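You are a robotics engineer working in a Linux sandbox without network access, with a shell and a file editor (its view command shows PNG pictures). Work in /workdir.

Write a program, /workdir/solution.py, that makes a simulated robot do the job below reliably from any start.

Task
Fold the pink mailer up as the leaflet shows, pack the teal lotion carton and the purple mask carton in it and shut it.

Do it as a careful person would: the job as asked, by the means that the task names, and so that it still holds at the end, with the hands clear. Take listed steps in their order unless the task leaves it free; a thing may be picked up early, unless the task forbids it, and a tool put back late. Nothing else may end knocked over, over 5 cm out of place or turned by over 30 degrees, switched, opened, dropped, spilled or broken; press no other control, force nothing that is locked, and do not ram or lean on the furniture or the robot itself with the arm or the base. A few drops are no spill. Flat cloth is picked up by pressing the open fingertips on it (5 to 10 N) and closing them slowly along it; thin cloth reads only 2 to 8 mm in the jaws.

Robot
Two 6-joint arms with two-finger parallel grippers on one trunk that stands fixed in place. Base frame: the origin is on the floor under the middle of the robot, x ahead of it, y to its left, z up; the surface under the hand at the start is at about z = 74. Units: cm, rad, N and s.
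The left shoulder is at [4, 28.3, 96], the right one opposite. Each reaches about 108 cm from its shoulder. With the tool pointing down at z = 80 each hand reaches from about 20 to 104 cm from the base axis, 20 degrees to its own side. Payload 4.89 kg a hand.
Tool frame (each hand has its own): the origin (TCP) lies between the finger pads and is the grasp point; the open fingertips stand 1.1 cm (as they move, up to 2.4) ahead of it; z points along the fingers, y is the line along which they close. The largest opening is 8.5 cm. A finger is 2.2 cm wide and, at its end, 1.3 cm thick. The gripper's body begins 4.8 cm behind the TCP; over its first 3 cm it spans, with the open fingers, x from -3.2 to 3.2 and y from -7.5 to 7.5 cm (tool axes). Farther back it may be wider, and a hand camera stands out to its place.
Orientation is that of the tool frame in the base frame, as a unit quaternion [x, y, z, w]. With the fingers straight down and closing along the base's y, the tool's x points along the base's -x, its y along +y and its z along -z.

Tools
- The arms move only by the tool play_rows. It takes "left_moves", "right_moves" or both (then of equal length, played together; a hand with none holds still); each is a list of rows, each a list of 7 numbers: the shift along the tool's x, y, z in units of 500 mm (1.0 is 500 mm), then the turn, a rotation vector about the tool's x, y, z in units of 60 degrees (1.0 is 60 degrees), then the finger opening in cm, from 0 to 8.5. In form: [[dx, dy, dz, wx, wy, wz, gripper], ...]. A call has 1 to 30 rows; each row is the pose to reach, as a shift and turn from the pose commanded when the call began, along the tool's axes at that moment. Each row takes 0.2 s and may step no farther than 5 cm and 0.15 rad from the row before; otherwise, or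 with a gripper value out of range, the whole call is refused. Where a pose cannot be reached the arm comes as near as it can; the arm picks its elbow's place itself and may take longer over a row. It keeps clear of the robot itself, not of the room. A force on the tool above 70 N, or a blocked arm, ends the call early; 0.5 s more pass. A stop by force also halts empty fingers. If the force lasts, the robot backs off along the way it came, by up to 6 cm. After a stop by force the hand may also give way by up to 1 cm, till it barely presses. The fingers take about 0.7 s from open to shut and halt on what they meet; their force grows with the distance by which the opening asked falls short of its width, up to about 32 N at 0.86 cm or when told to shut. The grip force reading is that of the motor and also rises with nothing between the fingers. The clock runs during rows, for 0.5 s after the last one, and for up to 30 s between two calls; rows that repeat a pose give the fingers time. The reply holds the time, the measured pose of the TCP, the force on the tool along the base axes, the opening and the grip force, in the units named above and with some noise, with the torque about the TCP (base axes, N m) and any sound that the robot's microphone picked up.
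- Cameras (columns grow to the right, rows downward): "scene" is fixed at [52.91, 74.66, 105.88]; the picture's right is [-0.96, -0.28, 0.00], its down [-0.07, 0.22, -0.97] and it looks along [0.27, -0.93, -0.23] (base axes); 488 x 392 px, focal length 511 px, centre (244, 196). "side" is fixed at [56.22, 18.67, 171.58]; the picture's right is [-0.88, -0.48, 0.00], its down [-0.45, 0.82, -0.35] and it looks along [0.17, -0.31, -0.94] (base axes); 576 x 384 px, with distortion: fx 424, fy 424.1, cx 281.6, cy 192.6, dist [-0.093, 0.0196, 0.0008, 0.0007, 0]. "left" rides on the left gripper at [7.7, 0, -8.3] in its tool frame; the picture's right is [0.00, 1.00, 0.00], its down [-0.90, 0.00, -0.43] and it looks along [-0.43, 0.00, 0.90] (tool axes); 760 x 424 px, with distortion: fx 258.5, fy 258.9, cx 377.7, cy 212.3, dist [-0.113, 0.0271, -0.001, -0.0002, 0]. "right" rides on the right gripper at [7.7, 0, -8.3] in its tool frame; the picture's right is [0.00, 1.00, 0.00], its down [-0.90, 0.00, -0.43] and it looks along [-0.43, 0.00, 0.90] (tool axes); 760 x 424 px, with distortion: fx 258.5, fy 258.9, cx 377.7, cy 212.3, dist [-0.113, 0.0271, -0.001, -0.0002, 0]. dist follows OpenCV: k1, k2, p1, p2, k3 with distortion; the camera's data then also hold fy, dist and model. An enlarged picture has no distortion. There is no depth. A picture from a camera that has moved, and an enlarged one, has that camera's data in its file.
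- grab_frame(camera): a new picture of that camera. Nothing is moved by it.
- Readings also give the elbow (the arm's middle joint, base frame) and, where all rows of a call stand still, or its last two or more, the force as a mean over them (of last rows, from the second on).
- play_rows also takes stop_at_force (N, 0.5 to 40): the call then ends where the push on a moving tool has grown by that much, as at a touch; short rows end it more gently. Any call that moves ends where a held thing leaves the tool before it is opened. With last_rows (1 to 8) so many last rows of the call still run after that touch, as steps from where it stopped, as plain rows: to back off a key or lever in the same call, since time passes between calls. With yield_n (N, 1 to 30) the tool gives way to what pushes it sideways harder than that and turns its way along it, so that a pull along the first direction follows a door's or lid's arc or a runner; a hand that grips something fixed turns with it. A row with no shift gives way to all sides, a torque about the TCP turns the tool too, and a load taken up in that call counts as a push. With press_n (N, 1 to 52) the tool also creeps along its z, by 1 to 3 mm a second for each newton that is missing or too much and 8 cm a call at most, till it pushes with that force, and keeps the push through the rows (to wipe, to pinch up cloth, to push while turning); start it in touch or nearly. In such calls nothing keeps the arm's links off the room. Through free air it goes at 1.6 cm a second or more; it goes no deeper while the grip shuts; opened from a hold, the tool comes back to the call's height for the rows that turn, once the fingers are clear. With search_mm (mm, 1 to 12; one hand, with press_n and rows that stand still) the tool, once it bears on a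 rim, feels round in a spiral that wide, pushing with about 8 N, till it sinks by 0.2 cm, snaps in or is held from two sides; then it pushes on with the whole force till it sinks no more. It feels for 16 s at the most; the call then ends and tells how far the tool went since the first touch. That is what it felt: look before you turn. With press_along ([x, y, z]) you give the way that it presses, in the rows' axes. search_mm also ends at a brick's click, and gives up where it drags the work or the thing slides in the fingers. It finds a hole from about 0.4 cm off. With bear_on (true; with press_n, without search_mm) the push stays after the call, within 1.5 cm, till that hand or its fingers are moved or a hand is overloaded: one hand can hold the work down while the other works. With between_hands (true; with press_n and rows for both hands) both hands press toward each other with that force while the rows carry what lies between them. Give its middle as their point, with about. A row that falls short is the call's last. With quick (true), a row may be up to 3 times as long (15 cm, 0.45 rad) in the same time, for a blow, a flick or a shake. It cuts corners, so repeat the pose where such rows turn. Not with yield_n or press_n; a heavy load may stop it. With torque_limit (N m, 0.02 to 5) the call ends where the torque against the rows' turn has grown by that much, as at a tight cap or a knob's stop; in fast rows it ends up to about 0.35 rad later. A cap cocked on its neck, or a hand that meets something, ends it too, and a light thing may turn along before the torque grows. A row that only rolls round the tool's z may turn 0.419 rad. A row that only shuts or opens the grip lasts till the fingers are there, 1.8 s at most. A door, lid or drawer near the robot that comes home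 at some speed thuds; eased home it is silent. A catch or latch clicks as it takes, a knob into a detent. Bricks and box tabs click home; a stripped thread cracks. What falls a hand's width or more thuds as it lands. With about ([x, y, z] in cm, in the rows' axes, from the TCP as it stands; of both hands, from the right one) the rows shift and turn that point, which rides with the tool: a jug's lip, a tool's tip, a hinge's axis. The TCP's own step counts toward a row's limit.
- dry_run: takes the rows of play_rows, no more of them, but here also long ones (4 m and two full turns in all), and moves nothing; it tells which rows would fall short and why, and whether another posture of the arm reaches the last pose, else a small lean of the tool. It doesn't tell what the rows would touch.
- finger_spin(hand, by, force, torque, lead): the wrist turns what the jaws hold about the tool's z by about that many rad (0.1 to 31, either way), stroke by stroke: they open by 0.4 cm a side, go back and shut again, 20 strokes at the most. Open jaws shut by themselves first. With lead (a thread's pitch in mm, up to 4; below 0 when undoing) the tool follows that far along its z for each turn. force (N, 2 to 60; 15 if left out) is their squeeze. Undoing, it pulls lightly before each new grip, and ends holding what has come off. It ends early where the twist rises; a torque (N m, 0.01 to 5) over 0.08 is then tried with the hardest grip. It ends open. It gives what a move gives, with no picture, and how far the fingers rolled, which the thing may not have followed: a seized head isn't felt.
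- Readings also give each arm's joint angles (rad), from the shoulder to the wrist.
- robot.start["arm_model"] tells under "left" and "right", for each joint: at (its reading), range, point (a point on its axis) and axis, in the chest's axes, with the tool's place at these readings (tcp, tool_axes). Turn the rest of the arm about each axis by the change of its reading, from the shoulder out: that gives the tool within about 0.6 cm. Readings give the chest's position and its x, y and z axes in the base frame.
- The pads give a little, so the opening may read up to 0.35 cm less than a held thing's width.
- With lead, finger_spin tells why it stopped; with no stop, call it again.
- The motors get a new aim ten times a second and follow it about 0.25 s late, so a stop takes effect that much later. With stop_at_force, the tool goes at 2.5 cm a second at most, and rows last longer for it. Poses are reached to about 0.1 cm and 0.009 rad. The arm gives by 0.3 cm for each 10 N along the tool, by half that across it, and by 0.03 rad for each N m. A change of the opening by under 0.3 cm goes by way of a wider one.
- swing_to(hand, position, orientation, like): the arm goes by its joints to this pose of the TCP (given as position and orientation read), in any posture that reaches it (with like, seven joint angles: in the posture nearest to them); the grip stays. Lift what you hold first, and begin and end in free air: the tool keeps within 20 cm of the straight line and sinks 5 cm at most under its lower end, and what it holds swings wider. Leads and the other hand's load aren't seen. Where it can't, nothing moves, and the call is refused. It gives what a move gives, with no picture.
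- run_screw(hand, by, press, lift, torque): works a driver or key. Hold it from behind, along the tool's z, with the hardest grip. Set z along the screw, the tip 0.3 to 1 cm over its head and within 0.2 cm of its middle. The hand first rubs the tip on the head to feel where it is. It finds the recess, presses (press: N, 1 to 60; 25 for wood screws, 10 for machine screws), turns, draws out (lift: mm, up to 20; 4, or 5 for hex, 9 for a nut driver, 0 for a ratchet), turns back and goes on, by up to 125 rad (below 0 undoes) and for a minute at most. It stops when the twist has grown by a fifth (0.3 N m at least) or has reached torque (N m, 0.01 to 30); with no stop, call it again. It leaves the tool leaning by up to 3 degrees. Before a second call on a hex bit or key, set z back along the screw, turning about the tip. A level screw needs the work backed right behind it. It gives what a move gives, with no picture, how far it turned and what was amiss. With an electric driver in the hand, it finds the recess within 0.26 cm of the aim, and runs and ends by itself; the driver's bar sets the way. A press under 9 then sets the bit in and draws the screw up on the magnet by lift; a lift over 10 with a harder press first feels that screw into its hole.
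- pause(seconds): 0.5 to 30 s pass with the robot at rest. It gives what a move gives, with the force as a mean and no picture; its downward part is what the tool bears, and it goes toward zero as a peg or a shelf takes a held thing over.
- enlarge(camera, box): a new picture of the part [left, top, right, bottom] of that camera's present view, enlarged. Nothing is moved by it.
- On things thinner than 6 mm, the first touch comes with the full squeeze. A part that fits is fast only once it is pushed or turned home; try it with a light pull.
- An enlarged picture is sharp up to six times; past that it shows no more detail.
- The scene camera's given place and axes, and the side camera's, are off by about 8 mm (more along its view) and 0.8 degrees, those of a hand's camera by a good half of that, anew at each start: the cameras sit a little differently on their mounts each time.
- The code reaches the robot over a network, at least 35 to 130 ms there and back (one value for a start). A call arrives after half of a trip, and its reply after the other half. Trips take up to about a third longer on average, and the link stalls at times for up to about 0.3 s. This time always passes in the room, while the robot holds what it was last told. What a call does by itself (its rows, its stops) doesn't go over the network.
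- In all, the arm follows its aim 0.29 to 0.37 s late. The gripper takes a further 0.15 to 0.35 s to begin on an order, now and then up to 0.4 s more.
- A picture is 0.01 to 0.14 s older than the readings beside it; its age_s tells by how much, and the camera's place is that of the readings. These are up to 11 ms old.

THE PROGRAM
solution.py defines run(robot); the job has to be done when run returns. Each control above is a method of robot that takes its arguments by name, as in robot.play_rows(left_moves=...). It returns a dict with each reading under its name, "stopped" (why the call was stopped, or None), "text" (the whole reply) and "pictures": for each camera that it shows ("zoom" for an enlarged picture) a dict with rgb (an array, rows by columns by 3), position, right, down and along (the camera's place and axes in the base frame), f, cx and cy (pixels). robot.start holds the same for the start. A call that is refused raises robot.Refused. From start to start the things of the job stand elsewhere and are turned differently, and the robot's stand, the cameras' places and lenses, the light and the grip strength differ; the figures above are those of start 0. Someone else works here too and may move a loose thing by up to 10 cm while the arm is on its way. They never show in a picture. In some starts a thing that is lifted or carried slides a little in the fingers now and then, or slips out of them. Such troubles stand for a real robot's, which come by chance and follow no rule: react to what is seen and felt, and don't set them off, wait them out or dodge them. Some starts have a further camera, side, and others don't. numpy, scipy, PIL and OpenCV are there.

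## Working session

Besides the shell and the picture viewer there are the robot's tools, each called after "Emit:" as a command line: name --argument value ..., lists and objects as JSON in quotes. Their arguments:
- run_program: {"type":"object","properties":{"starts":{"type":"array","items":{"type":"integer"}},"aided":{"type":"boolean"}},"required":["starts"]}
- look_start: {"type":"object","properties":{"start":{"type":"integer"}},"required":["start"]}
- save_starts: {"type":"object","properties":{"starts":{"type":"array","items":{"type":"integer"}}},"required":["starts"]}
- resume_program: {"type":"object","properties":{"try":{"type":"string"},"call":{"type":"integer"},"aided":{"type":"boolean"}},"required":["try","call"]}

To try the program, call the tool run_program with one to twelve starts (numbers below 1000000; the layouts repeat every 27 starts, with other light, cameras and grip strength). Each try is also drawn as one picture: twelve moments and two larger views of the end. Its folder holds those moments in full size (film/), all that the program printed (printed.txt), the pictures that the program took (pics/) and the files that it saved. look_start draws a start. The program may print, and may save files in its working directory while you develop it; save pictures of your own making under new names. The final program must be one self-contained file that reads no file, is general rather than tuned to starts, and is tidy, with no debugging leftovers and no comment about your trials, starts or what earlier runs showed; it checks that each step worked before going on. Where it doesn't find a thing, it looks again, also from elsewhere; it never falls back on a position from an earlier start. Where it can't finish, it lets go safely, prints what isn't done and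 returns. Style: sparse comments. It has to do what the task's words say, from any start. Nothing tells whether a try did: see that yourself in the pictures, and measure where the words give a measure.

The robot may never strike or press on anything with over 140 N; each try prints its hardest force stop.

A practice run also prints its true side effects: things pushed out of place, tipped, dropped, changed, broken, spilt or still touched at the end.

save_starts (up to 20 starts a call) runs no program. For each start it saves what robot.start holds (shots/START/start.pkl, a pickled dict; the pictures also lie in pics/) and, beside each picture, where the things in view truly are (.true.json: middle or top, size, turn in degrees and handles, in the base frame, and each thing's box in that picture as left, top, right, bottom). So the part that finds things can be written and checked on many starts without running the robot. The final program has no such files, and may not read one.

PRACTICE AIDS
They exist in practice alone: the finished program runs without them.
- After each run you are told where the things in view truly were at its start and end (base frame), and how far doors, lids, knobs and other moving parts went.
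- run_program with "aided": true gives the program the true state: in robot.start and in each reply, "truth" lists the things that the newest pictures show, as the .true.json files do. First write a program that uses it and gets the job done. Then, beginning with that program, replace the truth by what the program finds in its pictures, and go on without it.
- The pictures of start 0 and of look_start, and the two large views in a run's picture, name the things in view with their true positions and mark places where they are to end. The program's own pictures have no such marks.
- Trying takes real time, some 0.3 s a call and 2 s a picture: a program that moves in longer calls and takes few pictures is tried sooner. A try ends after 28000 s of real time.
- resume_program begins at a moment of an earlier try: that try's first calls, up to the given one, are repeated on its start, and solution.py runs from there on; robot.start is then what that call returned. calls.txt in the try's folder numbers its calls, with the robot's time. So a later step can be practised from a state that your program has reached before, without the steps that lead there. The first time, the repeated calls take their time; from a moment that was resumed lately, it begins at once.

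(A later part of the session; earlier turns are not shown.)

```bash
cd /workdir; cat dev/see.py; cat dev/dbg.py
```

```text
def mirrored(half):
    return half + [(-x, y) for x, y in half[::-1]]


def mailer_panels():
    """Name: (parent, point on the crease, way out from it, outline in the flat blank)."""
    panels = {
        'base': (None, None, None, mirrored([(8.82, -5.15), (8.82, 5.15)])),
        'front': ('base', (0, -5.15), (0, -1), mirrored([(8.6, -5.15), (8.6, -11.27), (1.2, -11.27), (.4, -10.4)])),
        'back': ('base', (0, 5.15), (0, 1), mirrored([(8.6, 5.15), (8.6, 11.3)])),
        'lid': ('back', (0, 11.24), (0, 1), mirrored([(7.8, 11.24), (7.8, 21.25)])),
        'flap': ('lid', (0, 21.2), (0, 1), mirrored([(7.35, 21.2), (7.3, 24.9), (7., 25.7), (6.4, 26.25), (5.5, 26.5)]))}
    ear = [(8.49, 5.5), (12.9, 5.5), (13.3, 5.9), (13.3, 9.5), (10.8, 10.9), (8.49, 11.1)]
    wing = [(7.7, 11.45), (9.1, 11.75), (10.4, 12.6), (11.7, 13.95), (12.95, 15.7), (12.95, 18.65), (7.7, 20.55)]
    for side, name in HAND.items():
        for part, parent, outline in (
                ('front ear', 'front', [(x, -y) for x, y in ear]), ('back ear', 'back', ear), ('wing', 'lid', wing),
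                ('outer', 'base', [(8.82, -5.27), (15, -5.27), (15, 5.27), (8.82, 5.27)]),
                ('top', name + ' outer', [(14.92, -4.92), (15.6, -4.92), (15.6, 4.92), (14.92, 4.92)]),
                ('inner', name + ' top', [(15.6, -4.92), (21.47, -4.62), (21.47, 4.62), (15.6, 4.92)])):
            panels[f'{name} {part}'] = parent, (side * outline[0][0], 0), (side, 0), [(side * x, y) for x, y in outline]
    return panels


PANELS = mailer_panels()


class Shape:
    """Flat faces whose place follows from a state: x, y, z, yaw, pitch, roll and crease angles."""

    def __init__(self, colour, thickness=0.):
        self.colour, self.thickness = colour, thickness
        faces = self.faces({})
        self.first = np.cumsum([0] + [len(f) for f in faces[:-1]])
        marks = [(k, first + i, first + (i + 1) % len(face), t)
                 for k, (face, first) in enumerate(zip(faces, self.first)) for i in range(len(face))
                 for t in np.linspace(0, 1, int(np.linalg.norm(face[(i + 1) % len(face)] - face[i]) / .45) + 1, endpoint=False)]
        self.face, self.start, self.end, self.part = (np.array(column) for column in zip(*marks))

    def corners(self, state):
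        R = rz(state['yaw']) @ rotv(np.radians([state.get('roll', 0), state.get('pitch', 0), 0]))
        return np.vstack(self.faces(state)) @ R.T + vec(state['x'], state['y'], state['z'])

    def rim(self, state):
        corners = self.corners(state)
        return corners[self.start] + self.part[:, None] * (corners[self.end] - corners[self.start])

    def skin(self, state, view):
        """Shift from each rim point to the surface that the camera sees, and the rim's direction."""
        corners = self.corners(state)
        a, b, c = (corners[self.first + i] for i in range(3))
        normals = np.cross(b - a, c - a)
        normals *= (np.sign(((view.position - a) * normals).sum(1)) / np.linalg.norm(normals, axis=1))[:, None]
        return normals[self.face] * self.thickness / 2, corners[self.end] - corners[self.start]

    def silhouette(self, pixels, size, scale=1):
        mask = np.zeros([n * scale for n in size], np.uint8)
        fixed = np.round(((np.clip(pixels, -999, 1999) + .5) * scale - .5) * 8).astype(np.int32)
        for k in range(len(self.first)):
            cv2.fillPoly(mask, [fixed[self.face == k]], 1, shift=3)
        return mask


class Mailer(Shape):
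    def frames(self, state):
        frames = {}
        for name, (parent, point, way, _) in PANELS.items():
            R, t = frames[parent] if parent else (np.eye(3), UP * CARD / 2)
            if state.get(name):
                fold, pivot = rotv(vec(way[1], -way[0], 0) * np.radians(state[name])), vec(*point, 0)
                R, t = R @ fold, R @ (pivot - fold @ pivot) + t
            frames[name] = R, t
        return frames

    def faces(self, state):
        return [np.array(PANELS[name][3]) @ R[:, :2].T + t for name, (R, t) in self.frames(state).items()]

    def point(self, state, panel, x, y):
        """Where a point of the flat blank has gone."""
        R, t = self.frames(state)[panel]
        return place_of(state).at(*(R @ vec(x, y, 0) + t))


class Carton(Shape):
    def __init__(self, name, colour, lean, *size):
        self.name, self.lean, self.size, self.width = name, lean, vec(*size), size[1]
        super().__init__(colour)

    def faces(self, state):
        ring = np.array([(1, 1, 0), (-1, 1, 0), (-1, -1, 0), (1, -1, 0)]) * self.size / 2
        low, high = ring, ring + UP * self.size[2]
        return [high] + [np.array([low[i - 1], low[i], high[i], high[i - 1]]) for i in range(4)]


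class Leaflet(Shape):
    """The three largest drawings on the sloping board; its origin is the middle of the lower edge."""
    width, depth, slope = 42, 18, 61
    drawings = ([(4.3, 1), (15.7, 1), (15.7, 7.8), (4.3, 7.8)],
                [(-15.3, 6.4), (-12.3, 8.5), (-5.2, 5.8), (-5.2, 3.2), (-8.1, 1.1), (-15.3, 3.8)],
                [(.2, 14.6), (2.8, 16.7), (9.2, 14.5), (9.2, 12.2), (6.6, 10.2), (.2, 12.6)])

    def faces(self, state):
        return [np.array(outline) @ [[1, 0, 0], [0, cos(self.slope), sin(self.slope)]] + .4 * UP for outline in self.drawings]


MAILER, LEAFLET = Mailer('pink', CARD), Leaflet('pink')
TEAL = Carton('teal lotion carton', 'teal', 10, 9, 5, 1.8)
PURPLE = Carton('purple mask carton', 'purple', 0, 11, 3.4, 1.9)


def place_of(state):
    return Place([state['x'], state['y'], state['z']], state['yaw'])


def state_of(place):
    return dict(zip('xyz', map(float, place.origin)), yaw=place.yaw)


def ramp(x, low, high):
    return np.clip((x - low) / (high - low), 0, 1).astype(np.float32)


def filled(mask):
    return cv2.morphologyEx(mask, cv2.MORPH_CLOSE, np.ones((5, 5)))


def sample(image, pixels, outside=0.):
    flat = pixels.reshape(-1, pixels.shape[-2], 2).astype(np.float32)
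    return np.vstack([cv2.remap(image, rows, None, cv2.INTER_LINEAR, borderValue=outside)
                      for rows in np.array_split(flat, len(flat) // 30000 + 1)]).reshape(pixels.shape[:-1])


class Camera:
    def __init__(self):
        self.mount, self.white = np.zeros(6), None


class View:
    def __init__(self, picture, camera):
        self.camera, self.position = camera, vec(*picture['position'])
        self.axes = np.array([picture['right'], picture['down'], picture['along']], float).T
        self.lens = picture['f'], picture.get('fy', picture['f']), picture['cx'], picture['cy'], *picture.get('dist', [0] * 5)
        rgb = cv2.GaussianBlur(picture['rgb'].astype(np.float32), (0, 0), .6)
        if camera.white is None:
            tint = np.log((rgb + 8) / (rgb[..., 1:2] + 8))
            grey = (np.abs(tint).max(2) < .22) & (rgb[..., 1] > np.median(rgb[..., 1]))
            camera.white = np.median(rgb[grey], axis=0)
        r, g, b = cv2.split(rgb / camera.white)
        self.light, self.red, self.blue = (r + g + b) / 3, np.log((r + .05) / (g + .05)), np.log((b + .05) / (g + .05))
        dark = cv2.morphologyEx((np.maximum(np.maximum(r, g), b) < .3).astype(np.uint8), cv2.MORPH_OPEN, np.ones((7, 7)))
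        dark &= (np.abs(self.red) < .3) & (np.abs(self.blue) < .3)
        self.hidden = cv2.dilate(cv2.morphologyEx(dark, cv2.MORPH_CLOSE, np.ones((15, 15))), np.ones((5, 5))).astype(np.float32)
        self.colours = {
            'pink': (ramp(self.red, .1, .2) * ramp(self.red, .95, .8) * ramp(self.blue, .34, .24), r - g),
            'teal': (filled(ramp(self.red, -.25, -.55) * ramp(np.abs(self.blue), .4, .3)), (g - r) / (self.light + .6)),
            'purple': (filled(ramp(self.blue - .3 * np.abs(self.red), .1, .24) * ramp(self.red, -.16, -.06) * ramp(self.red, .9, .7)),
                       (b - g) / (self.light + .6))}

    def project(self, points):
        fx, fy, cx, cy, k1, k2, p1, p2, k3 = self.lens
        mount = self.camera.mount
        axes, origin = self.axes @ rotv(mount[3:]), self.position + self.axes @ mount[:3]
        x, y, z = np.moveaxis((points - origin.astype(points.dtype)) @ axes.astype(points.dtype), -1, 0)
        z = np.maximum(z, .35 * np.hypot(x, y) + 1e-3)
        x, y = x / z, y / z
        r = x * x + y * y
        k = 1 + r * (k1 + r * (k2 + r * k3)) + 2 * (p1 * y + p2 * x)
        return np.stack([fx * (x * k + p2 * r) + cx, fy * (y * k + p1 * r) + cy], -1)

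    def votes(self, colour):
        return (2 * self.colours[colour][0] - 1) * (1 - self.hidden)


def border(shape, state, view):
    """Rim points on the outline of the shape in this view, with their pixels and outward normals."""
    skin, along = shape.skin(state, view)
    rim = shape.rim(state) + skin
    pixels = view.project(rim)
    normals = (view.project(rim + .01 * along) - pixels) @ [[0, 1], [-1, 0]]
    normals /= np.linalg.norm(normals, axis=1)[:, None] + 1e-9
    mask = shape.silhouette(pixels, view.hidden.shape, 3)

    def covered(by):
        return sample(mask, (pixels + by * normals)[None] * 3 + 1, 1)[0] > 0

    normals[covered(.9)] *= -1
    keep = np.flatnonzero(covered(-2.5) & ~covered(.9) & ~covered(3.5) & (shape.part > 0))
    return keep, skin[keep], pixels[keep], normals[keep]


def edges(shape, state, view, reach):
    """Where the colour really ends, along the normals of the shape's outline."""
    keep, skin, pixels, normals = border(shape, state, view)
    if not len(keep):
        return keep, skin, pixels, normals, 0
    steps = np.arange(-reach - 3, reach + 3.1, .5)
    zoom = np.maximum(1, 28 / np.linalg.norm(shape.rim(state)[keep] - view.position, axis=1))[:, None]
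    lines = pixels[:, None] + steps[:, None] * (normals * zoom)[:, None]
    member, level = (sample(image, lines) for image in view.colours[shape.colour])
    hidden = sample(view.hidden, lines, 1)
    fall = level[:, 4:-8] - level[:, 8:-4]
    fits = (member[:, 1:-11] > .5) & (member[:, 11:-1] < .5) & (hidden[:, 1:-11] + hidden[:, 11:-1] == 0)
    best = np.argmax(fall * fits * (1 - .5 * np.abs(steps[6:-6]) / reach), axis=1)
    near = np.abs(np.arange(fall.shape[1]) - best[:, None]) <= 3
    weights = np.maximum(fall - .4 * (fall * near).max(1)[:, None], 0) * near + 1e-9
    found = pixels + normals * zoom * (weights @ steps[6:-6] / weights.sum(1))[:, None]
    good = fits[np.arange(len(best)), best]
    return keep[good], skin[good], found[good], (normals / zoom)[good], (hidden[:, np.abs(steps) < 3].max(1) == 0).sum()


def fit(shape, views, guess, spread, calibrate=False, reaches=(12, 8, 6, 4, 3, 3)):
    """Refine the entries of the state named in spread; also gives the share of the outline that matches."""
    names, cameras = list(spread), list({id(v.camera): v.camera for v in views}.values()) if calibrate else []
    sigma = np.r_[[spread[n] for n in names], np.tile([.5, .5, .5, .01, .01, .01], len(cameras))]
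    prior = np.r_[[guess.get(n, 0) for n in names], np.zeros(6 * len(cameras))]
    now = np.zeros(len(sigma))

    def state_at(scaled):
        values = prior + scaled * sigma
        for camera, mount in zip(cameras, values[len(names):].reshape(-1, 6)):
            camera.mount = mount
        return {**guess, **dict(zip(names, map(float, values)))}

    def misses(scaled):
        rim = shape.rim(state_at(scaled))
        return np.concatenate([((view.project(rim[keep] + skin) - found) * normals).sum(1)
                               for view, (keep, skin, found, normals, _) in zip(views, seen)])

    for reach in reaches:
        seen = [edges(shape, state_at(now), view, reach) for view in views]
        miss = misses(now)
        slopes = np.column_stack([(misses(now + 1e-3 * e) - miss) / 1e-3 for e in np.eye(len(now))])
        step = np.zeros(len(now))
        for _ in range(4):
            weights = .2 / (1 + ((miss + slopes @ step) / (reach / 5)) ** 2)
            step = -np.linalg.solve(slopes.T * weights @ slopes + np.eye(len(now)), slopes.T @ (weights * miss) + now)
        now += step
    matched = (np.abs(misses(now)) < 1.5).sum()
    return state_at(now), matched / max(sum(s[-1] for s in seen), 40)


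def search(shape, views, state, xs, ys, yaws):
    """Coarse place of a shape: its colour just inside the outline and none just outside."""
    grid = np.stack(np.meshgrid(xs, ys, 0.), -1).reshape(-1, 1, 3).astype(np.float32)
    score, local = np.zeros((len(yaws), len(grid))), {**state, 'x': 0, 'y': 0, 'yaw': 0}
    rim = shape.rim(local)
    for view in views:
        keep, _, pixels, normals = border(shape, state, view)
        pick = slice(None, None, len(keep) // 70 + 1)
        keep, normals, placed = keep[pick], normals[pick], shape.rim(state)[keep[pick]]
        ray = placed - view.position
        ray /= np.linalg.norm(ray, axis=1)[:, None]
        out = normals @ view.axes[:, :2].T
        out -= ray * (out[:, 2] / np.minimum(ray[:, 2], -.3))[:, None]
        out = 1.2 * out / np.linalg.norm(out, axis=1)[:, None] @ rz(state['yaw'])
        points, signs = np.vstack([rim[keep] - out, rim[keep] + out]), np.repeat([1., -1.], len(keep))
        votes = cv2.GaussianBlur(view.votes(shape.colour), (0, 0), 2)
        for k, yaw in enumerate(yaws if len(keep) else ()):
            score[k] += sample(votes, view.project(grid + (points @ rz(yaw).T).astype(np.float32))) @ signs / len(signs)
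    k, i = np.unravel_index(score.argmax(), score.shape)
    return {**state, 'x': float(grid[i, 0, 0]), 'y': float(grid[i, 0, 1]), 'yaw': float(yaws[k])}


def agreement(shape, views, state):
    """Area in square cm by which the shape's colour outweighs other colours within its outline."""
    rim, total = shape.rim(state), 0.
    for view in views:
        mask = shape.silhouette(view.project(rim), view.hidden.shape)
        total += view.votes(shape.colour)[mask > 0].sum() * (np.linalg.norm(rim.mean(0) - view.position) / view.lens[0]) ** 2
    return total


def table_edge(views, top):
    """The table's near edge: a step in colour that runs across the robot's front in every view."""
    xs = np.arange(40, 85, .1)
    grid = np.stack(np.meshgrid(xs, np.arange(-45, 45, .5), top), -1)[:, :, 0]
    score = np.zeros(len(xs) - 8)
    for view in views:
        pixels = view.project(grid)
        masked = sample(np.maximum(view.hidden, view.colours['pink'][0]), pixels, 1) > .3
        planes = np.stack([sample(p, pixels) for p in (np.log(view.light + .05), 2 * view.red, 2 * view.blue)], -1)
        steps = np.ma.array(np.linalg.norm(planes[:, 8:] - planes[:, :-8], axis=2), mask=masked[:, 8:] | masked[:, :-8])
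        score += np.log(np.where(steps.count(0) > 50, np.ma.median(steps, 0).filled(0), 0) + .03)
    score = np.maximum(score - np.median(score), 0)
    near = np.abs(xs[4:-4] - xs[4:-4][score.argmax()]) < .9
    weights = np.maximum(score - .6 * score.max(), 0) * near
    return float(xs[4:-4] @ weights / weights.sum()) if score.max() > .5 * len(views) else None


class Plan:
    """Map of the table in half-centimetre cells."""
    grid = np.stack(np.meshgrid(np.arange(40, 115, .5), np.arange(-75, 75, .5)), -1)
    x, y = grid[..., 0], grid[..., 1]

    @classmethod
    def cells(cls, points):
        return (points[..., :2] - cls.grid[0, 0]) * 2

    @classmethod
    def cover(cls, shape, state):
        return shape.silhouette(cls.cells(shape.rim(state)), cls.x.shape) > 0

    @classmethod
    def local(cls, place):
        return np.moveaxis((cls.grid - place.origin[:2]) @ place.axes[:2, :2], -1, 0)

    @staticmethod
    def distance(mask):
        return cv2.distanceTransform((~mask).astype(np.uint8), cv2.DIST_L2, 5) / 2

    @classmethod
    def clutter(cls, views, top, known):
        """Cells that no view shows as bare table, apart from the known things."""
        bare = cls.distance(known) < 2
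        for view in views:
            plain = (np.abs(view.red) < .16) & (np.abs(view.blue) < .16) & (view.light > .5)
            bare |= sample(plain.astype(np.float32), view.project(np.dstack([cls.grid, 0 * cls.x + top]))) > .5
        return cv2.morphologyEx((~bare).astype(np.uint8), cv2.MORPH_OPEN, np.ones((3, 3))) > 0


# ---- debug layer
import sys as _sys, pickle as _pickle, time as _time
np.set_printoptions(precision=2, suppress=True, linewidth=170)
_LOG=open('log.txt','w',buffering=1); _T={}; _CALLS=[0]
_SH={'front wall':'F','back wall':'B','lid':'L','tuck flap':'T','right front ear':'rfe','left front ear':'lfe','right back ear':'rbe','left back ear':'lbe','right outer wall':'ro','left outer wall':'lo','right wall top':'rt','left wall top':'lt','right inner wall':'ri','left inner wall':'li','left lid wing':'lw','right lid wing':'rw'}
_ME={'front':'F','back':'B','lid':'L','flap':'T','right front ear':'rfe','left front ear':'lfe','right back ear':'rbe','left back ear':'lbe','right outer':'ro','left outer':'lo','right top':'rt','left top':'lt','right inner':'ri','left inner':'li','left wing':'lw','right wing':'rw'}
def _log(*a): print(*a,file=_LOG)
def _truth(r):
    t=r.get('truth') or []
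    if isinstance(t,dict): t=t.get('things',t)
    return {x['name'].replace('pink mailer ',''):x for x in t}
def _tstr(T):
    m=T.get('pink mailer')
    return (f"{m['centre']} {m['yaw']:.0f} t{m['tilt']:.0f} " if m else '')+' '.join(f"{s}={T[k]['now']:.0f}" for k,s in _SH.items() if k in T and abs(T[k]['now'])>.9)
def _cstr(T): return ' '.join(f"{k[:4]}{v['centre']}{v['yaw']:.0f}t{v['tilt']:.0f}" for k,v in T.items() if 'carton' in k)
def _where():
    f=_sys._getframe(2)
    while f and not isinstance(f.f_locals.get('self'),Job): f=f.f_back
    return f'{f.f_code.co_name}:{f.f_lineno}' if f else '?'
class _Spy:
    def __init__(s,r): s._r=r; s.start=r.start; s.Refused=r.Refused
    def __getattr__(s,n):
        def call(**k):
            if _CALLS[0]>MAXCALLS: raise SystemExit('call limit')
            _CALLS[0]+=1; r=getattr(s._r,n)(**k); T=_truth(r)
            if n=='grab_frame': _T.update(T)
            elif n=='dry_run': _log(f'#{_CALLS[0]} dry',_where(),*k,r['text'][:110].replace('\n',' '))
            elif n!='enlarge':
                w=_where(); f=' '.join(f"{h[0]}F{np.round(r.get(h+'_mean force',r[h+'_ft_force']),0)}g{r[h+'_opening']:.2f}" for h in HANDS)
                z=' '.join(f"{h[0]}{np.round(r[h+'_position'],1)}" for h in HANDS if h+'_moves' in k)
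                _log(f"#{_CALLS[0]} t{r['time']:.0f} {w} {z} {f} | {_tstr(T)}",_cstr(T) if w[:3] in('pic','par','put') else '',r.get('heard') or '',('STOP '+r['stopped'][:90]) if r['stopped'] else '',*[x[:60] for x in r if 'reach' in x])
            return r
        return call
_fit=fit; _Q=[]
def fit(shape,views,guess,spread,*a,**k):
    st,q=_fit(shape,views,guess,spread,*a,**k); _Q.append(round(float(q),2)); return st,q
def _mstr(m): return f"[{m['x']:.2f} {m['y']:.2f}] {wrap(m['yaw']):.1f} "+' '.join(f"{s}={m[k]:.0f}" for k,s in _ME.items() if abs(m.get(k,0))>.9)
def _wrap(name,after):
    old=getattr(Job,name)
    def new(self,*a,**k):
        _Q.clear(); t=_time.time(); r=old(self,*a,**k); after(self,r,a,_time.time()-t); return r
    setattr(Job,name,new)
def _m(self,r,a,dt):
    _log(f'  SEE {r} n{len(a[0])} q{_Q} {dt:.1f}s',_mstr(self.mailer),'\n   TRUE',_tstr(_T))
def _c(self,r,a,dt):
    c=self.cartons[a[0]]; t=_T.get(a[0].name,{})
    _log(f"  SEE {a[0].colour} {r} q{_Q} [{c['x']:.2f} {c['y']:.2f}] {c['yaw']:.1f} TRUE",t.get('centre'),t.get('yaw'))
_wrap('see_leaflet',lambda s,r,a,dt:_log('  LEAF',r,_Q,s.leaflet and _mstr(s.leaflet),s.catch() and np.round(s.catch(),1))); _wrap('see_mailer',_m); _wrap('see_carton',_c)
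_wrap('survey',lambda s,r,a,dt:_log('  SURVEY',_Q,_mstr(s.mailer),'edge',round(s.edge,2),'centre',s.spot.origin[1],*[c.mount for c in s.cameras.values()]))
_print=print; _NP=[0]
def print(*a,**k):
    _print(*a,**k)
    if 'file' not in k: _print('PRINT',*a,file=_LOG)
def _save(job,k):
    d={n:v for n,v in job.__dict__.items() if n in('top','mailer','edge','clutter','leaflet','home')}
    d['cams']={h:(c.mount,c.white) for h,c in job.cameras.items()}; d['cartons']={c.colour:v for c,v in job.cartons.items()}
    d['spot']=job.spot and (job.spot.origin,job.reversed.origin); _pickle.dump(d,open(f'job{k}.pkl','wb'))
_run=run
def run(robot):
    steps=Job.steps
    def some(job):
        if RESUME:
            d=_pickle.loads(RESUME); cams=d.pop('cams'); job.__dict__.update(d)
            for h,(m,w) in cams.items(): job.cameras[h].mount,job.cameras[h].white=m,w
            job.cartons={c:d['cartons'][c.colour] for c in (TEAL,PURPLE) if c.colour in d['cartons']}
            job.spot,job.reversed=Place(d['spot'][0],-90),Place(d['spot'][1],90); job.locate()
        for k,(what,step) in enumerate(steps(job)):
            if FIRST<=k<=LAST:
                _save(job,k); _log(f'=== step {k} {what} after call {_CALLS[0]}'); yield what,step
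        _save(job,LAST+1)
    Job.steps=some
    _run(_Spy(robot))
```

```bash
cd /workdir; cat t9.py; python3 t9.py; cat dev/x3.py; cat wl.sh
```

```text
exec(open('vt.py').read())
import pickle
L=pickle.load(open('leaflets.pkl','rb')); ims=[]
def px(p): return (int(200-p[1]*3.4), int(290-(p[0]-40)*3.4))
for s in (0,4,6,13,14,17,18,21,22,23):
    T=things(s); m=T['pink mailer']; st=dict(x=m['centre'][0],y=m['centre'][1],z=74,yaw=m['yaw']); e,o=layout(s)
    im=np.full((300,400,3),255,np.uint8); cv2.line(im,px((e,-60)),px((e,60)),(0,0,0))
    c=MAILER.corners(st)
    for k,f in enumerate(MAILER.first):
        n=MAILER.first[k+1] if k+1<len(MAILER.first) else len(c)
        cv2.polylines(im,[np.array([px(p) for p in c[f:n]])],True,(220,60,120))
    b=place_of(L[s]); cv2.polylines(im,[np.array([px(b.at(*p,0)) for p in ((-21,0),(21,0),(21,14),(-21,14))])],True,(0,0,200))
    for ca,col in ((TEAL,(0,150,150)),(PURPLE,(120,0,200))):
        t=T[ca.name]; cv2.fillPoly(im,[np.array([px(p) for p in ca.corners(dict(x=t['centre'][0],y=t['centre'][1],z=74,yaw=t['yaw']))[:4]])],col)
    cv2.circle(im,px((e+12.3,o-53)),22,(90,90,90)); cv2.circle(im,px((e+20,o+47)),12,(90,90,90))
    cv2.putText(im,f"{s} e{e} over{e-c[:,0].min():.1f} L{L[s]['x']:.0f} {L[s]['yaw']:.0f}",(5,15),0,.5,(0,0,0)); ims.append(im)
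tile(ims,4)

HOOKS = [(14.7, 6.5, 45, 65), (14.7, -6.6, -45, 65), (12.2, 12.1, 5, 55), (18.5, 6, 90, 22), (18.5, -6, -90, 22), (14.1, 17.2, 0, 22),
         (8.8, 21.5, 35, 55), (22.6, 3, 0, 22), (22.6, -3, 0, 22), (5, -12.4, -90, 22), (12.6, -11.2, -61, 22)]
def options(self, want):
    blank, board, (along, depth) = place_of(self.mailer), place_of(self.leaflet), self.catch()
    catch, out = board.at(along, 0, 0), []
    for frame in (blank.on(1), blank.on(-1)):
        for x, y, a, cone in HOOKS:
            B, n = frame.at(x, y, 0), frame.dir(cos(a), sin(a), 0)
            if B[0] < self.edge + 1.5 or board.local(B)[1] > -5: continue
            for s in np.arange(-20, 20.1, 2):
                A = board.at(s, 0, 0); u = unit(A - B)
                off = np.degrees(np.arccos([u @ n, u @ board.dir(0, 1, 0)]))
                if off[0] < cone and off[1] < 33 and np.linalg.norm(A - B) > 9:
                    d = np.cross(u, catch - B)[2]
                    out.append((want(d) - .1 * off[1] - 2 * off[0] / cone + .3 * min(np.linalg.norm(A - B), 20), d, B, n, s, u))
    return sorted(out, key=lambda o: -o[0])
def tug(self, want):
    arms = self.arms
    for _, d, B, n, s, u in options(self, want)[:14:2]:
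        side = -1 if (B + place_of(self.leaflet).at(s, 0, 0))[1] > 0 else 1
        pusher, hand = HAND[side], HAND[-side]
        stop = next((p for p in (shifted(self.on_board(self.leaflet, s, side), -k * u) for k in (.5, 3, 6)) if arms.reaches(pusher, shifted(p, 8 * UP - 3 * u), p)), None)
        f = Place(B, np.degrees(np.arctan2(u[1], u[0])) - 90, -side)
        hook = against(f.at(0, 1, 0), UP, f.tool(-70, 24))
        if stop and arms.reaches(hand, shifted(hook, 9 * UP), hook): break
    else:
        raise SystemExit('no option')
    _log(f'  TUG d={d:.1f} B={B} n={n} s={s} u={u} pusher={pusher}')
    arms.go(pusher, shifted(stop, 9 * UP - 3 * u), shifted(stop, -2 * u), stop)
    arms.go(hand, shifted(hook, 9 * UP), shifted(hook, 1.5 * UP), settle=1)
    arms.go(hand, shifted(hook, -.35 * UP), step=.5, settle=1)
    def press(by):
        pose = shifted(arms.aim[hand], -by * u)
        return arms.move({hand: [pose]}, step=.3, settle=3, press_n=24, press_along=[float(v) for v in -UP @ pose[1]], bear_on=True)
    press(0)
    base = arms.aim[hand]; out = []
    k = top = 0
    while k < 15:
        load = -arms.force(pusher) @ u
        top = max(top, load)
        if load < top - 14: break
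        by = 1.5 if load < 6 else .8
        k += by
        why = press(by)
        out.append(f"{-(arms.pose(hand)[0] - base[0]) @ u:.1f}z{(arms.pose(hand)[0] - base[0])[2]:.1f}/{arms.force(hand) @ u:.0f},{arms.force(hand)[2]:.0f}/{-arms.force(pusher) @ u:.0f}" + ('!' if why else ''))
        if why or np.linalg.norm(arms.force(hand)) > 62: break
    _log('  PULL', ' '.join(out))
    self.robot.grab_frame(camera='scene')
    p = (*arms.pose(hand), 0)
    arms.move({hand: [shifted(p, .7 * u), shifted(p, u + 2 * UP), shifted(p, 12 * UP)]}, step=1.5)
    arms.move({pusher: [shifted(stop, -2 * u + UP), shifted(stop, -5 * u + 12 * UP)]})
def _fb(self):
    for k in range(2):
        if not self.catch(): raise SystemExit('FREE')
        tug(self, lambda d: -abs(d))
        self.locate(); self.see_leaflet(self.views) or self.see_leaflet(self.tour(SURVEY[:1]))
    raise SystemExit('FREE' if not self.catch() else 'caught')
Job.free_blank = _fb
#!/bin/bash
# wl.sh run... -> tugs with relative poses
for r in "$@"; do echo "== $r"; python3 - /workdir/runs/$r <<'P'
import sys,re,numpy as np
m=None
for l in open(sys.argv[1]+'/log.txt'):
    r=re.match(r'  SEE True n\d.*s \[(\S+) (\S+)\] (\S+)',l)
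    if r: m=list(map(float,r.groups()))
    r=re.match(r'  LEAF True \[(\S+)\] \[(\S+) (\S+)\] (\S+)\s+(.*)',l)
    if r and m:
        x,y,a=map(float,r.groups()[1:4]); c,s=np.cos(np.radians(a)),np.sin(np.radians(a)); dx,dy=m[0]-x,m[1]-y
        print(f'L[{x:.0f} {y:.0f} {a:.0f}] rel [{c*dx+s*dy:.1f} {-s*dx+c*dy:.1f}] {(m[2]-a+180)%360-180:.1f} {r.group(5)}')
    if re.match(r'  (TUG|PULL|NOTE)|PRINT',l): print(re.sub(r' +',' ',l.rstrip())[:330])
P
done
```

View /workdir/m.png

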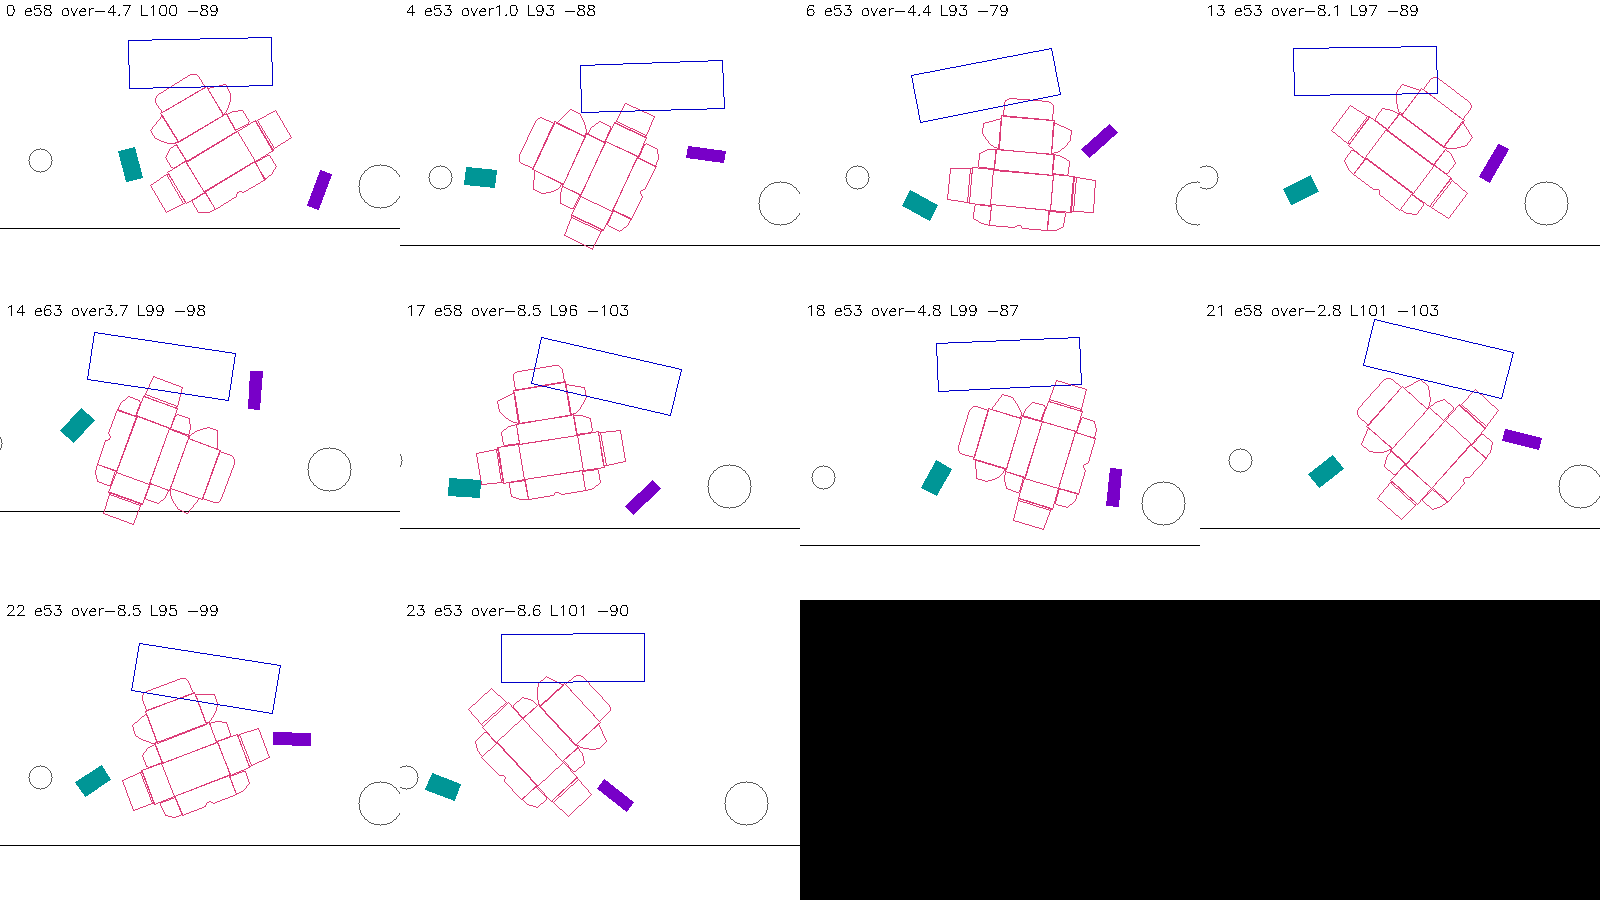

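```bash
cd /workdir; ls runs/049_start0 runs/049_start0/pics | head -60; cat mont.py; python3 -c "import mujoco" ; ls runs | tr '\n' ' '
```

```text
runs/049_start0:
calls.txt
film
film.png
job0.pkl
job1.pkl
log.txt
pics
printed.txt
solution.py

runs/049_start0/pics:
000_left.json
000_left.png
000_right.json
000_right.png
000_scene.json
000_scene.png
000_side.json
000_side.png
002_left.json
002_left.png
003_right.json
003_right.png
006_left.json
006_left.png
007_right.json
007_right.png
010_left.json
010_left.png
011_right.json
011_right.png
014_left.json
014_left.png
015_right.json
015_right.png
037_scene.json
037_scene.png
042_left.json
042_left.png
043_right.json
043_right.png
061_scene.json
061_scene.png
066_left.json
066_left.png
067_right.json
067_right.png
import sys,glob
from PIL import Image, ImageDraw
def mont(files,out,cols=3,w=None):
    ims=[Image.open(f).convert('RGB') for f in files]
    if w: ims=[i.resize((w,int(i.height*w/i.width)),Image.LANCZOS) for i in ims]
    W=max(i.width for i in ims);H=max(i.height for i in ims)
    M=Image.new('RGB',(W*cols,H*((len(ims)+cols-1)//cols)))
    for k,(i,f) in enumerate(zip(ims,files)):
        ImageDraw.Draw(i).text((3,3),f.split('/')[-1][:-4],fill=(255,255,0))
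        M.paste(i,(W*(k%cols),H*(k//cols)))
    M.save(out)
if __name__=='__main__':
    mont(sys.argv[3:],'/workdir/m.png',int(sys.argv[1]),int(sys.argv[2]) or None)
003_start1 004_start7 005_start6 006_start7 007_start7 008_start7 009_start7 010_start7 011_start7 012_start7 013_start5 014_start5 015_start5 016_start5 017_start5 018_start5 019_start5 020_start5 021_start5 022_start5 023_start5 024_start5 025_start5 026_start5 027_start5 028_start5 029_start5 030_start5 031_start13 031_start17 031_start2 031_start23 032_start5 033_start17 034_start17 035_start0 035_start13 035_start22 035_start23 036_start22 037_start0 038_start0 039_start0 040_start0 041_start5 041_start9 042_start5 043_start5 044_start0 044_start12 044_start13 044_start17 044_start21 044_start22 044_start4 044_start5 044_start9 045_start9 046_start1 046_start10 046_start12 046_start15 046_start2 046_start3 046_start7 046_start8 047_start1 047_start11 047_start12 047_start15 047_start16 047_start2 047_start3 047_start8 048_start0 048_start14 048_start17 048_start22 048_start23 048_start4 049_start0 049_start14 049_start17 049_start22 
```

View /workdir/start0/pics/000_side.png

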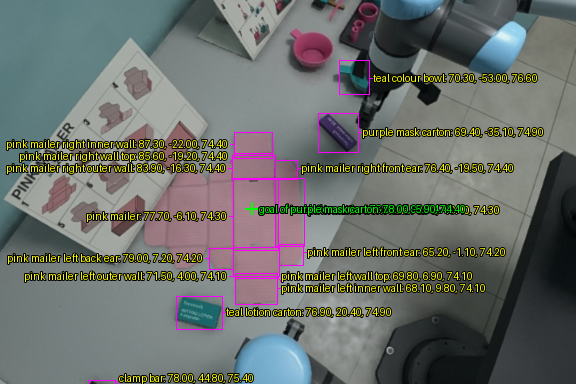

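```bash
cd /workdir; ls runs/03[4-9]*/pics runs/040*/pics runs/044_start{0,4,13,17,22}/pics | grep -i zoom | grep png | head -40; for d in runs/03[4-9]* runs/040* ; do echo $d $(ls $d | tr '\n' ' ') $(ls $d/pics | grep -c png); done
```

```text
073_zoom.png
075_zoom.png
093_zoom.png
runs/034_start17 calls.txt film film.png job0.pkl job1.pkl job2.pkl job3.pkl log.txt pics printed.txt solution.py 230
runs/035_start0 calls.txt film film.png pics printed.txt solution.py 8
runs/035_start13 calls.txt film film.png pics printed.txt solution.py 8
runs/035_start22 calls.txt film film.png pics printed.txt solution.py 8
runs/035_start23 calls.txt film film.png pics printed.txt solution.py 8
runs/036_start22 calls.txt film film.png job0.pkl job1.pkl log.txt pics printed.txt solution.py 44
runs/037_start0 calls.txt film film.png job0.pkl job1.pkl log.txt pics printed.txt solution.py 31
runs/038_start0 calls.txt film film.png job0.pkl job1.pkl log.txt pics printed.txt solution.py 2
runs/039_start0 calls.txt film film.png job0.pkl job1.pkl log.txt pics printed.txt solution.py 3
runs/040_start0 calls.txt film film.png job0.pkl job1.pkl log.txt pics printed.txt solution.py 8
```

```bash
cd /workdir; python3 mont.py 2 760 $(ls runs/*/pics/*zoom.png | grep -E '03[4-9]|040' | head -4) runs/049_start0/pics/042_left.png
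```

```text
(no output)
```

View /workdir/m.png

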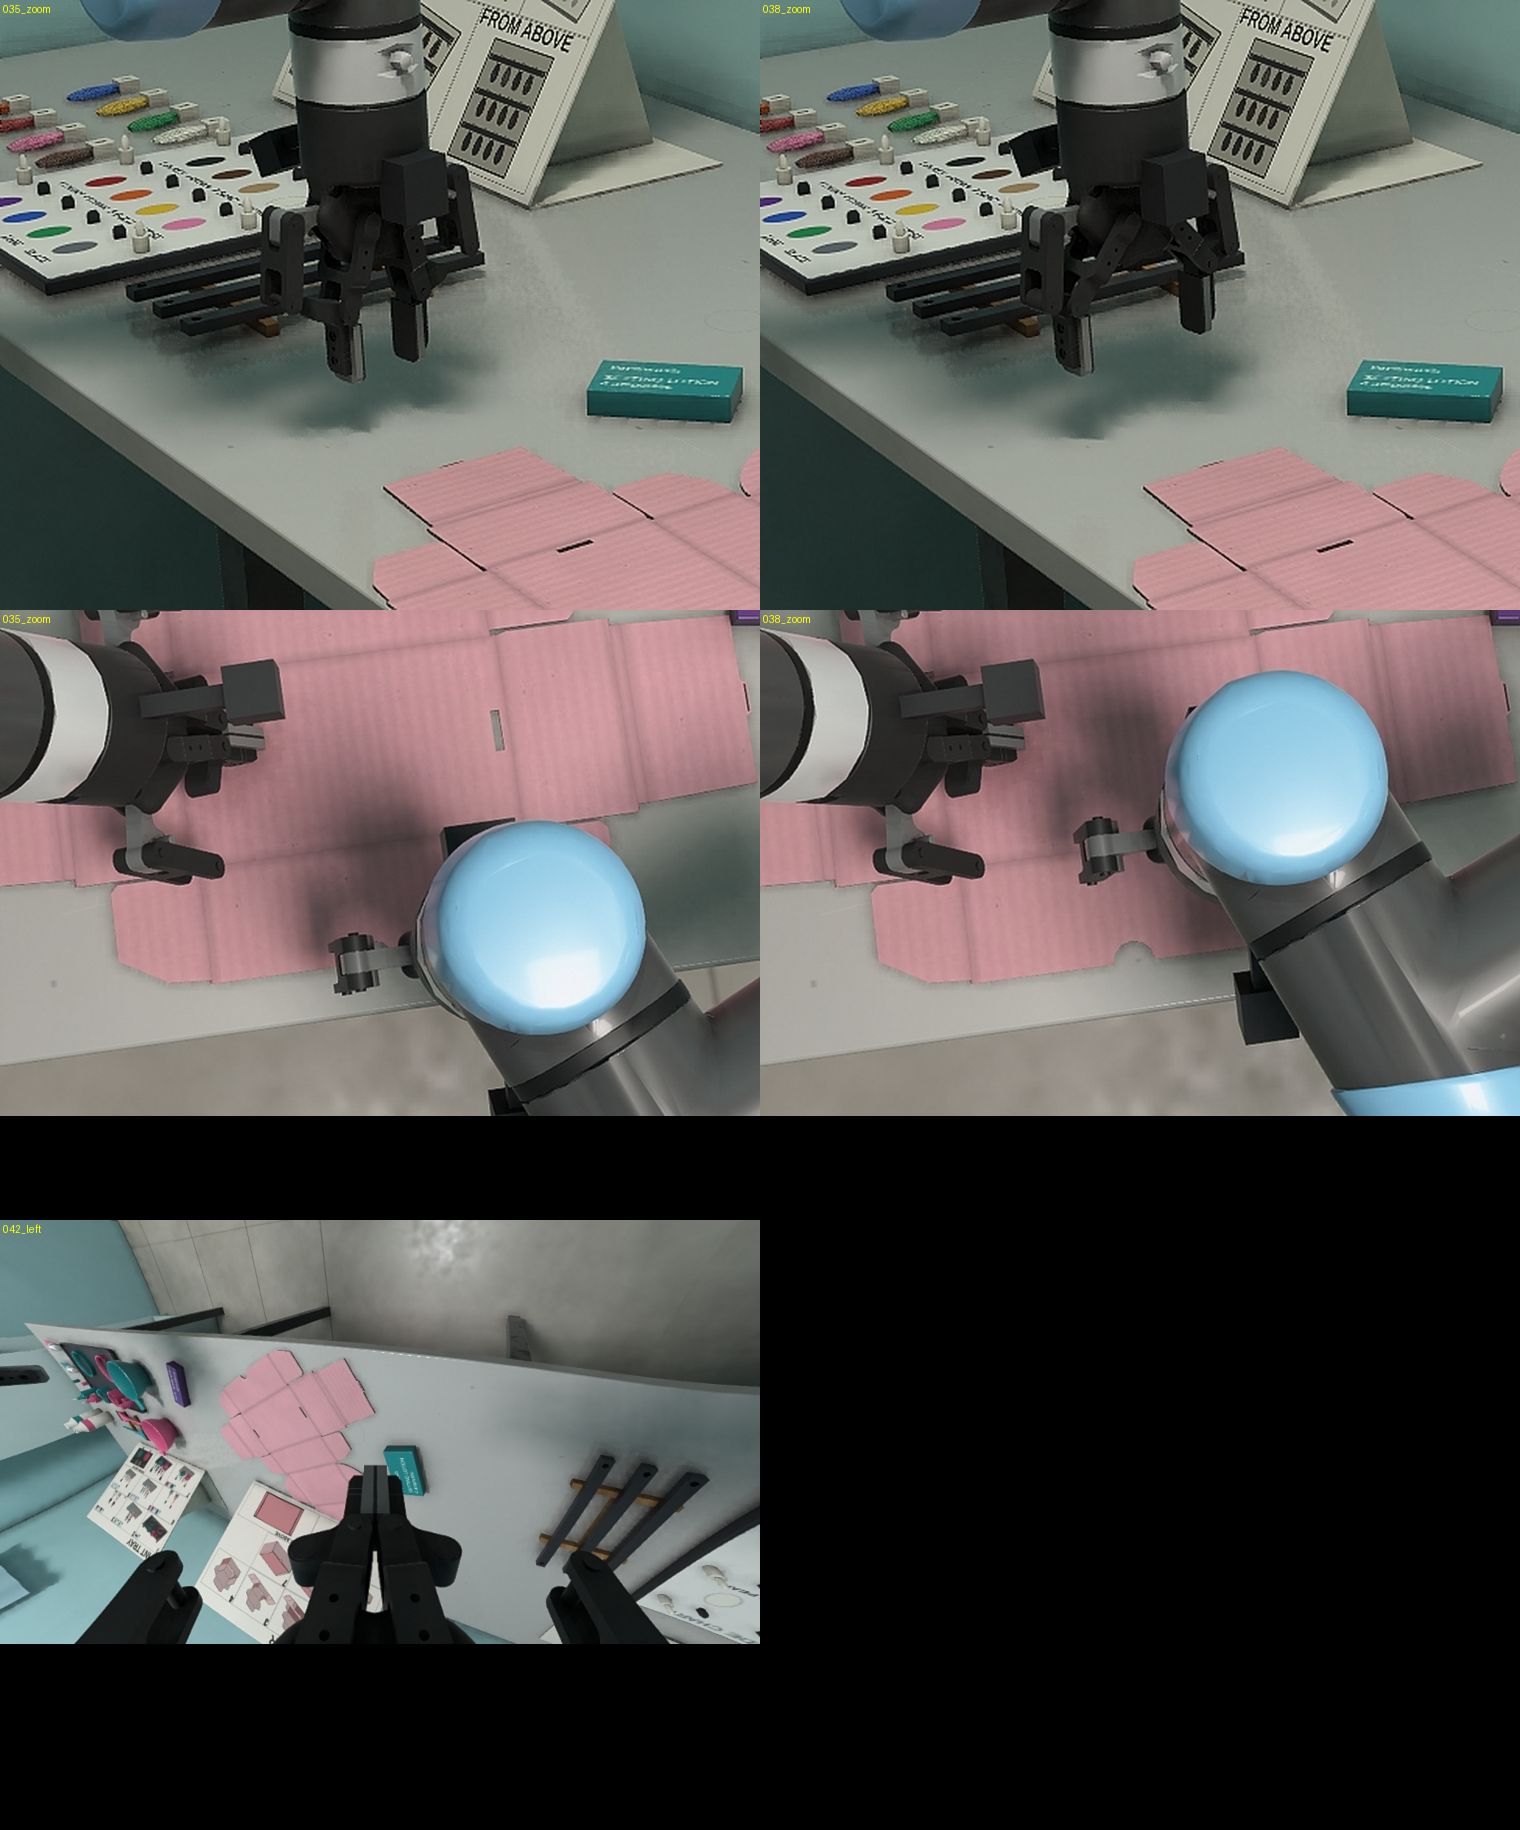

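```bash
cd /workdir; ls runs/0{34,35,36,37,38,39,40}_*/pics/*zoom.png; python3 mont.py 3 560 $(ls runs/0{34,35,36,37,38,39,40}_*/pics/*zoom.png)
```

```text
runs/040_start0/pics/073_zoom.png
runs/040_start0/pics/075_zoom.png
runs/040_start0/pics/093_zoom.pngls: cannot access 'runs/034_*/pics/*zoom.png': No such file or directory
ls: cannot access 'runs/035_*/pics/*zoom.png': No such file or directory
ls: cannot access 'runs/036_*/pics/*zoom.png': No such file or directory
ls: cannot access 'runs/037_*/pics/*zoom.png': No such file or directory
ls: cannot access 'runs/038_*/pics/*zoom.png': No such file or directory
ls: cannot access 'runs/039_*/pics/*zoom.png': No such file or directory
ls: cannot access 'runs/034_*/pics/*zoom.png': No such file or directory
ls: cannot access 'runs/035_*/pics/*zoom.png': No such file or directory
ls: cannot access 'runs/036_*/pics/*zoom.png': No such file or directory
ls: cannot access 'runs/037_*/pics/*zoom.png': No such file or directory
ls: cannot access 'runs/038_*/pics/*zoom.png': No such file or directory
ls: cannot access 'runs/039_*/pics/*zoom.png': No such file or directory
```

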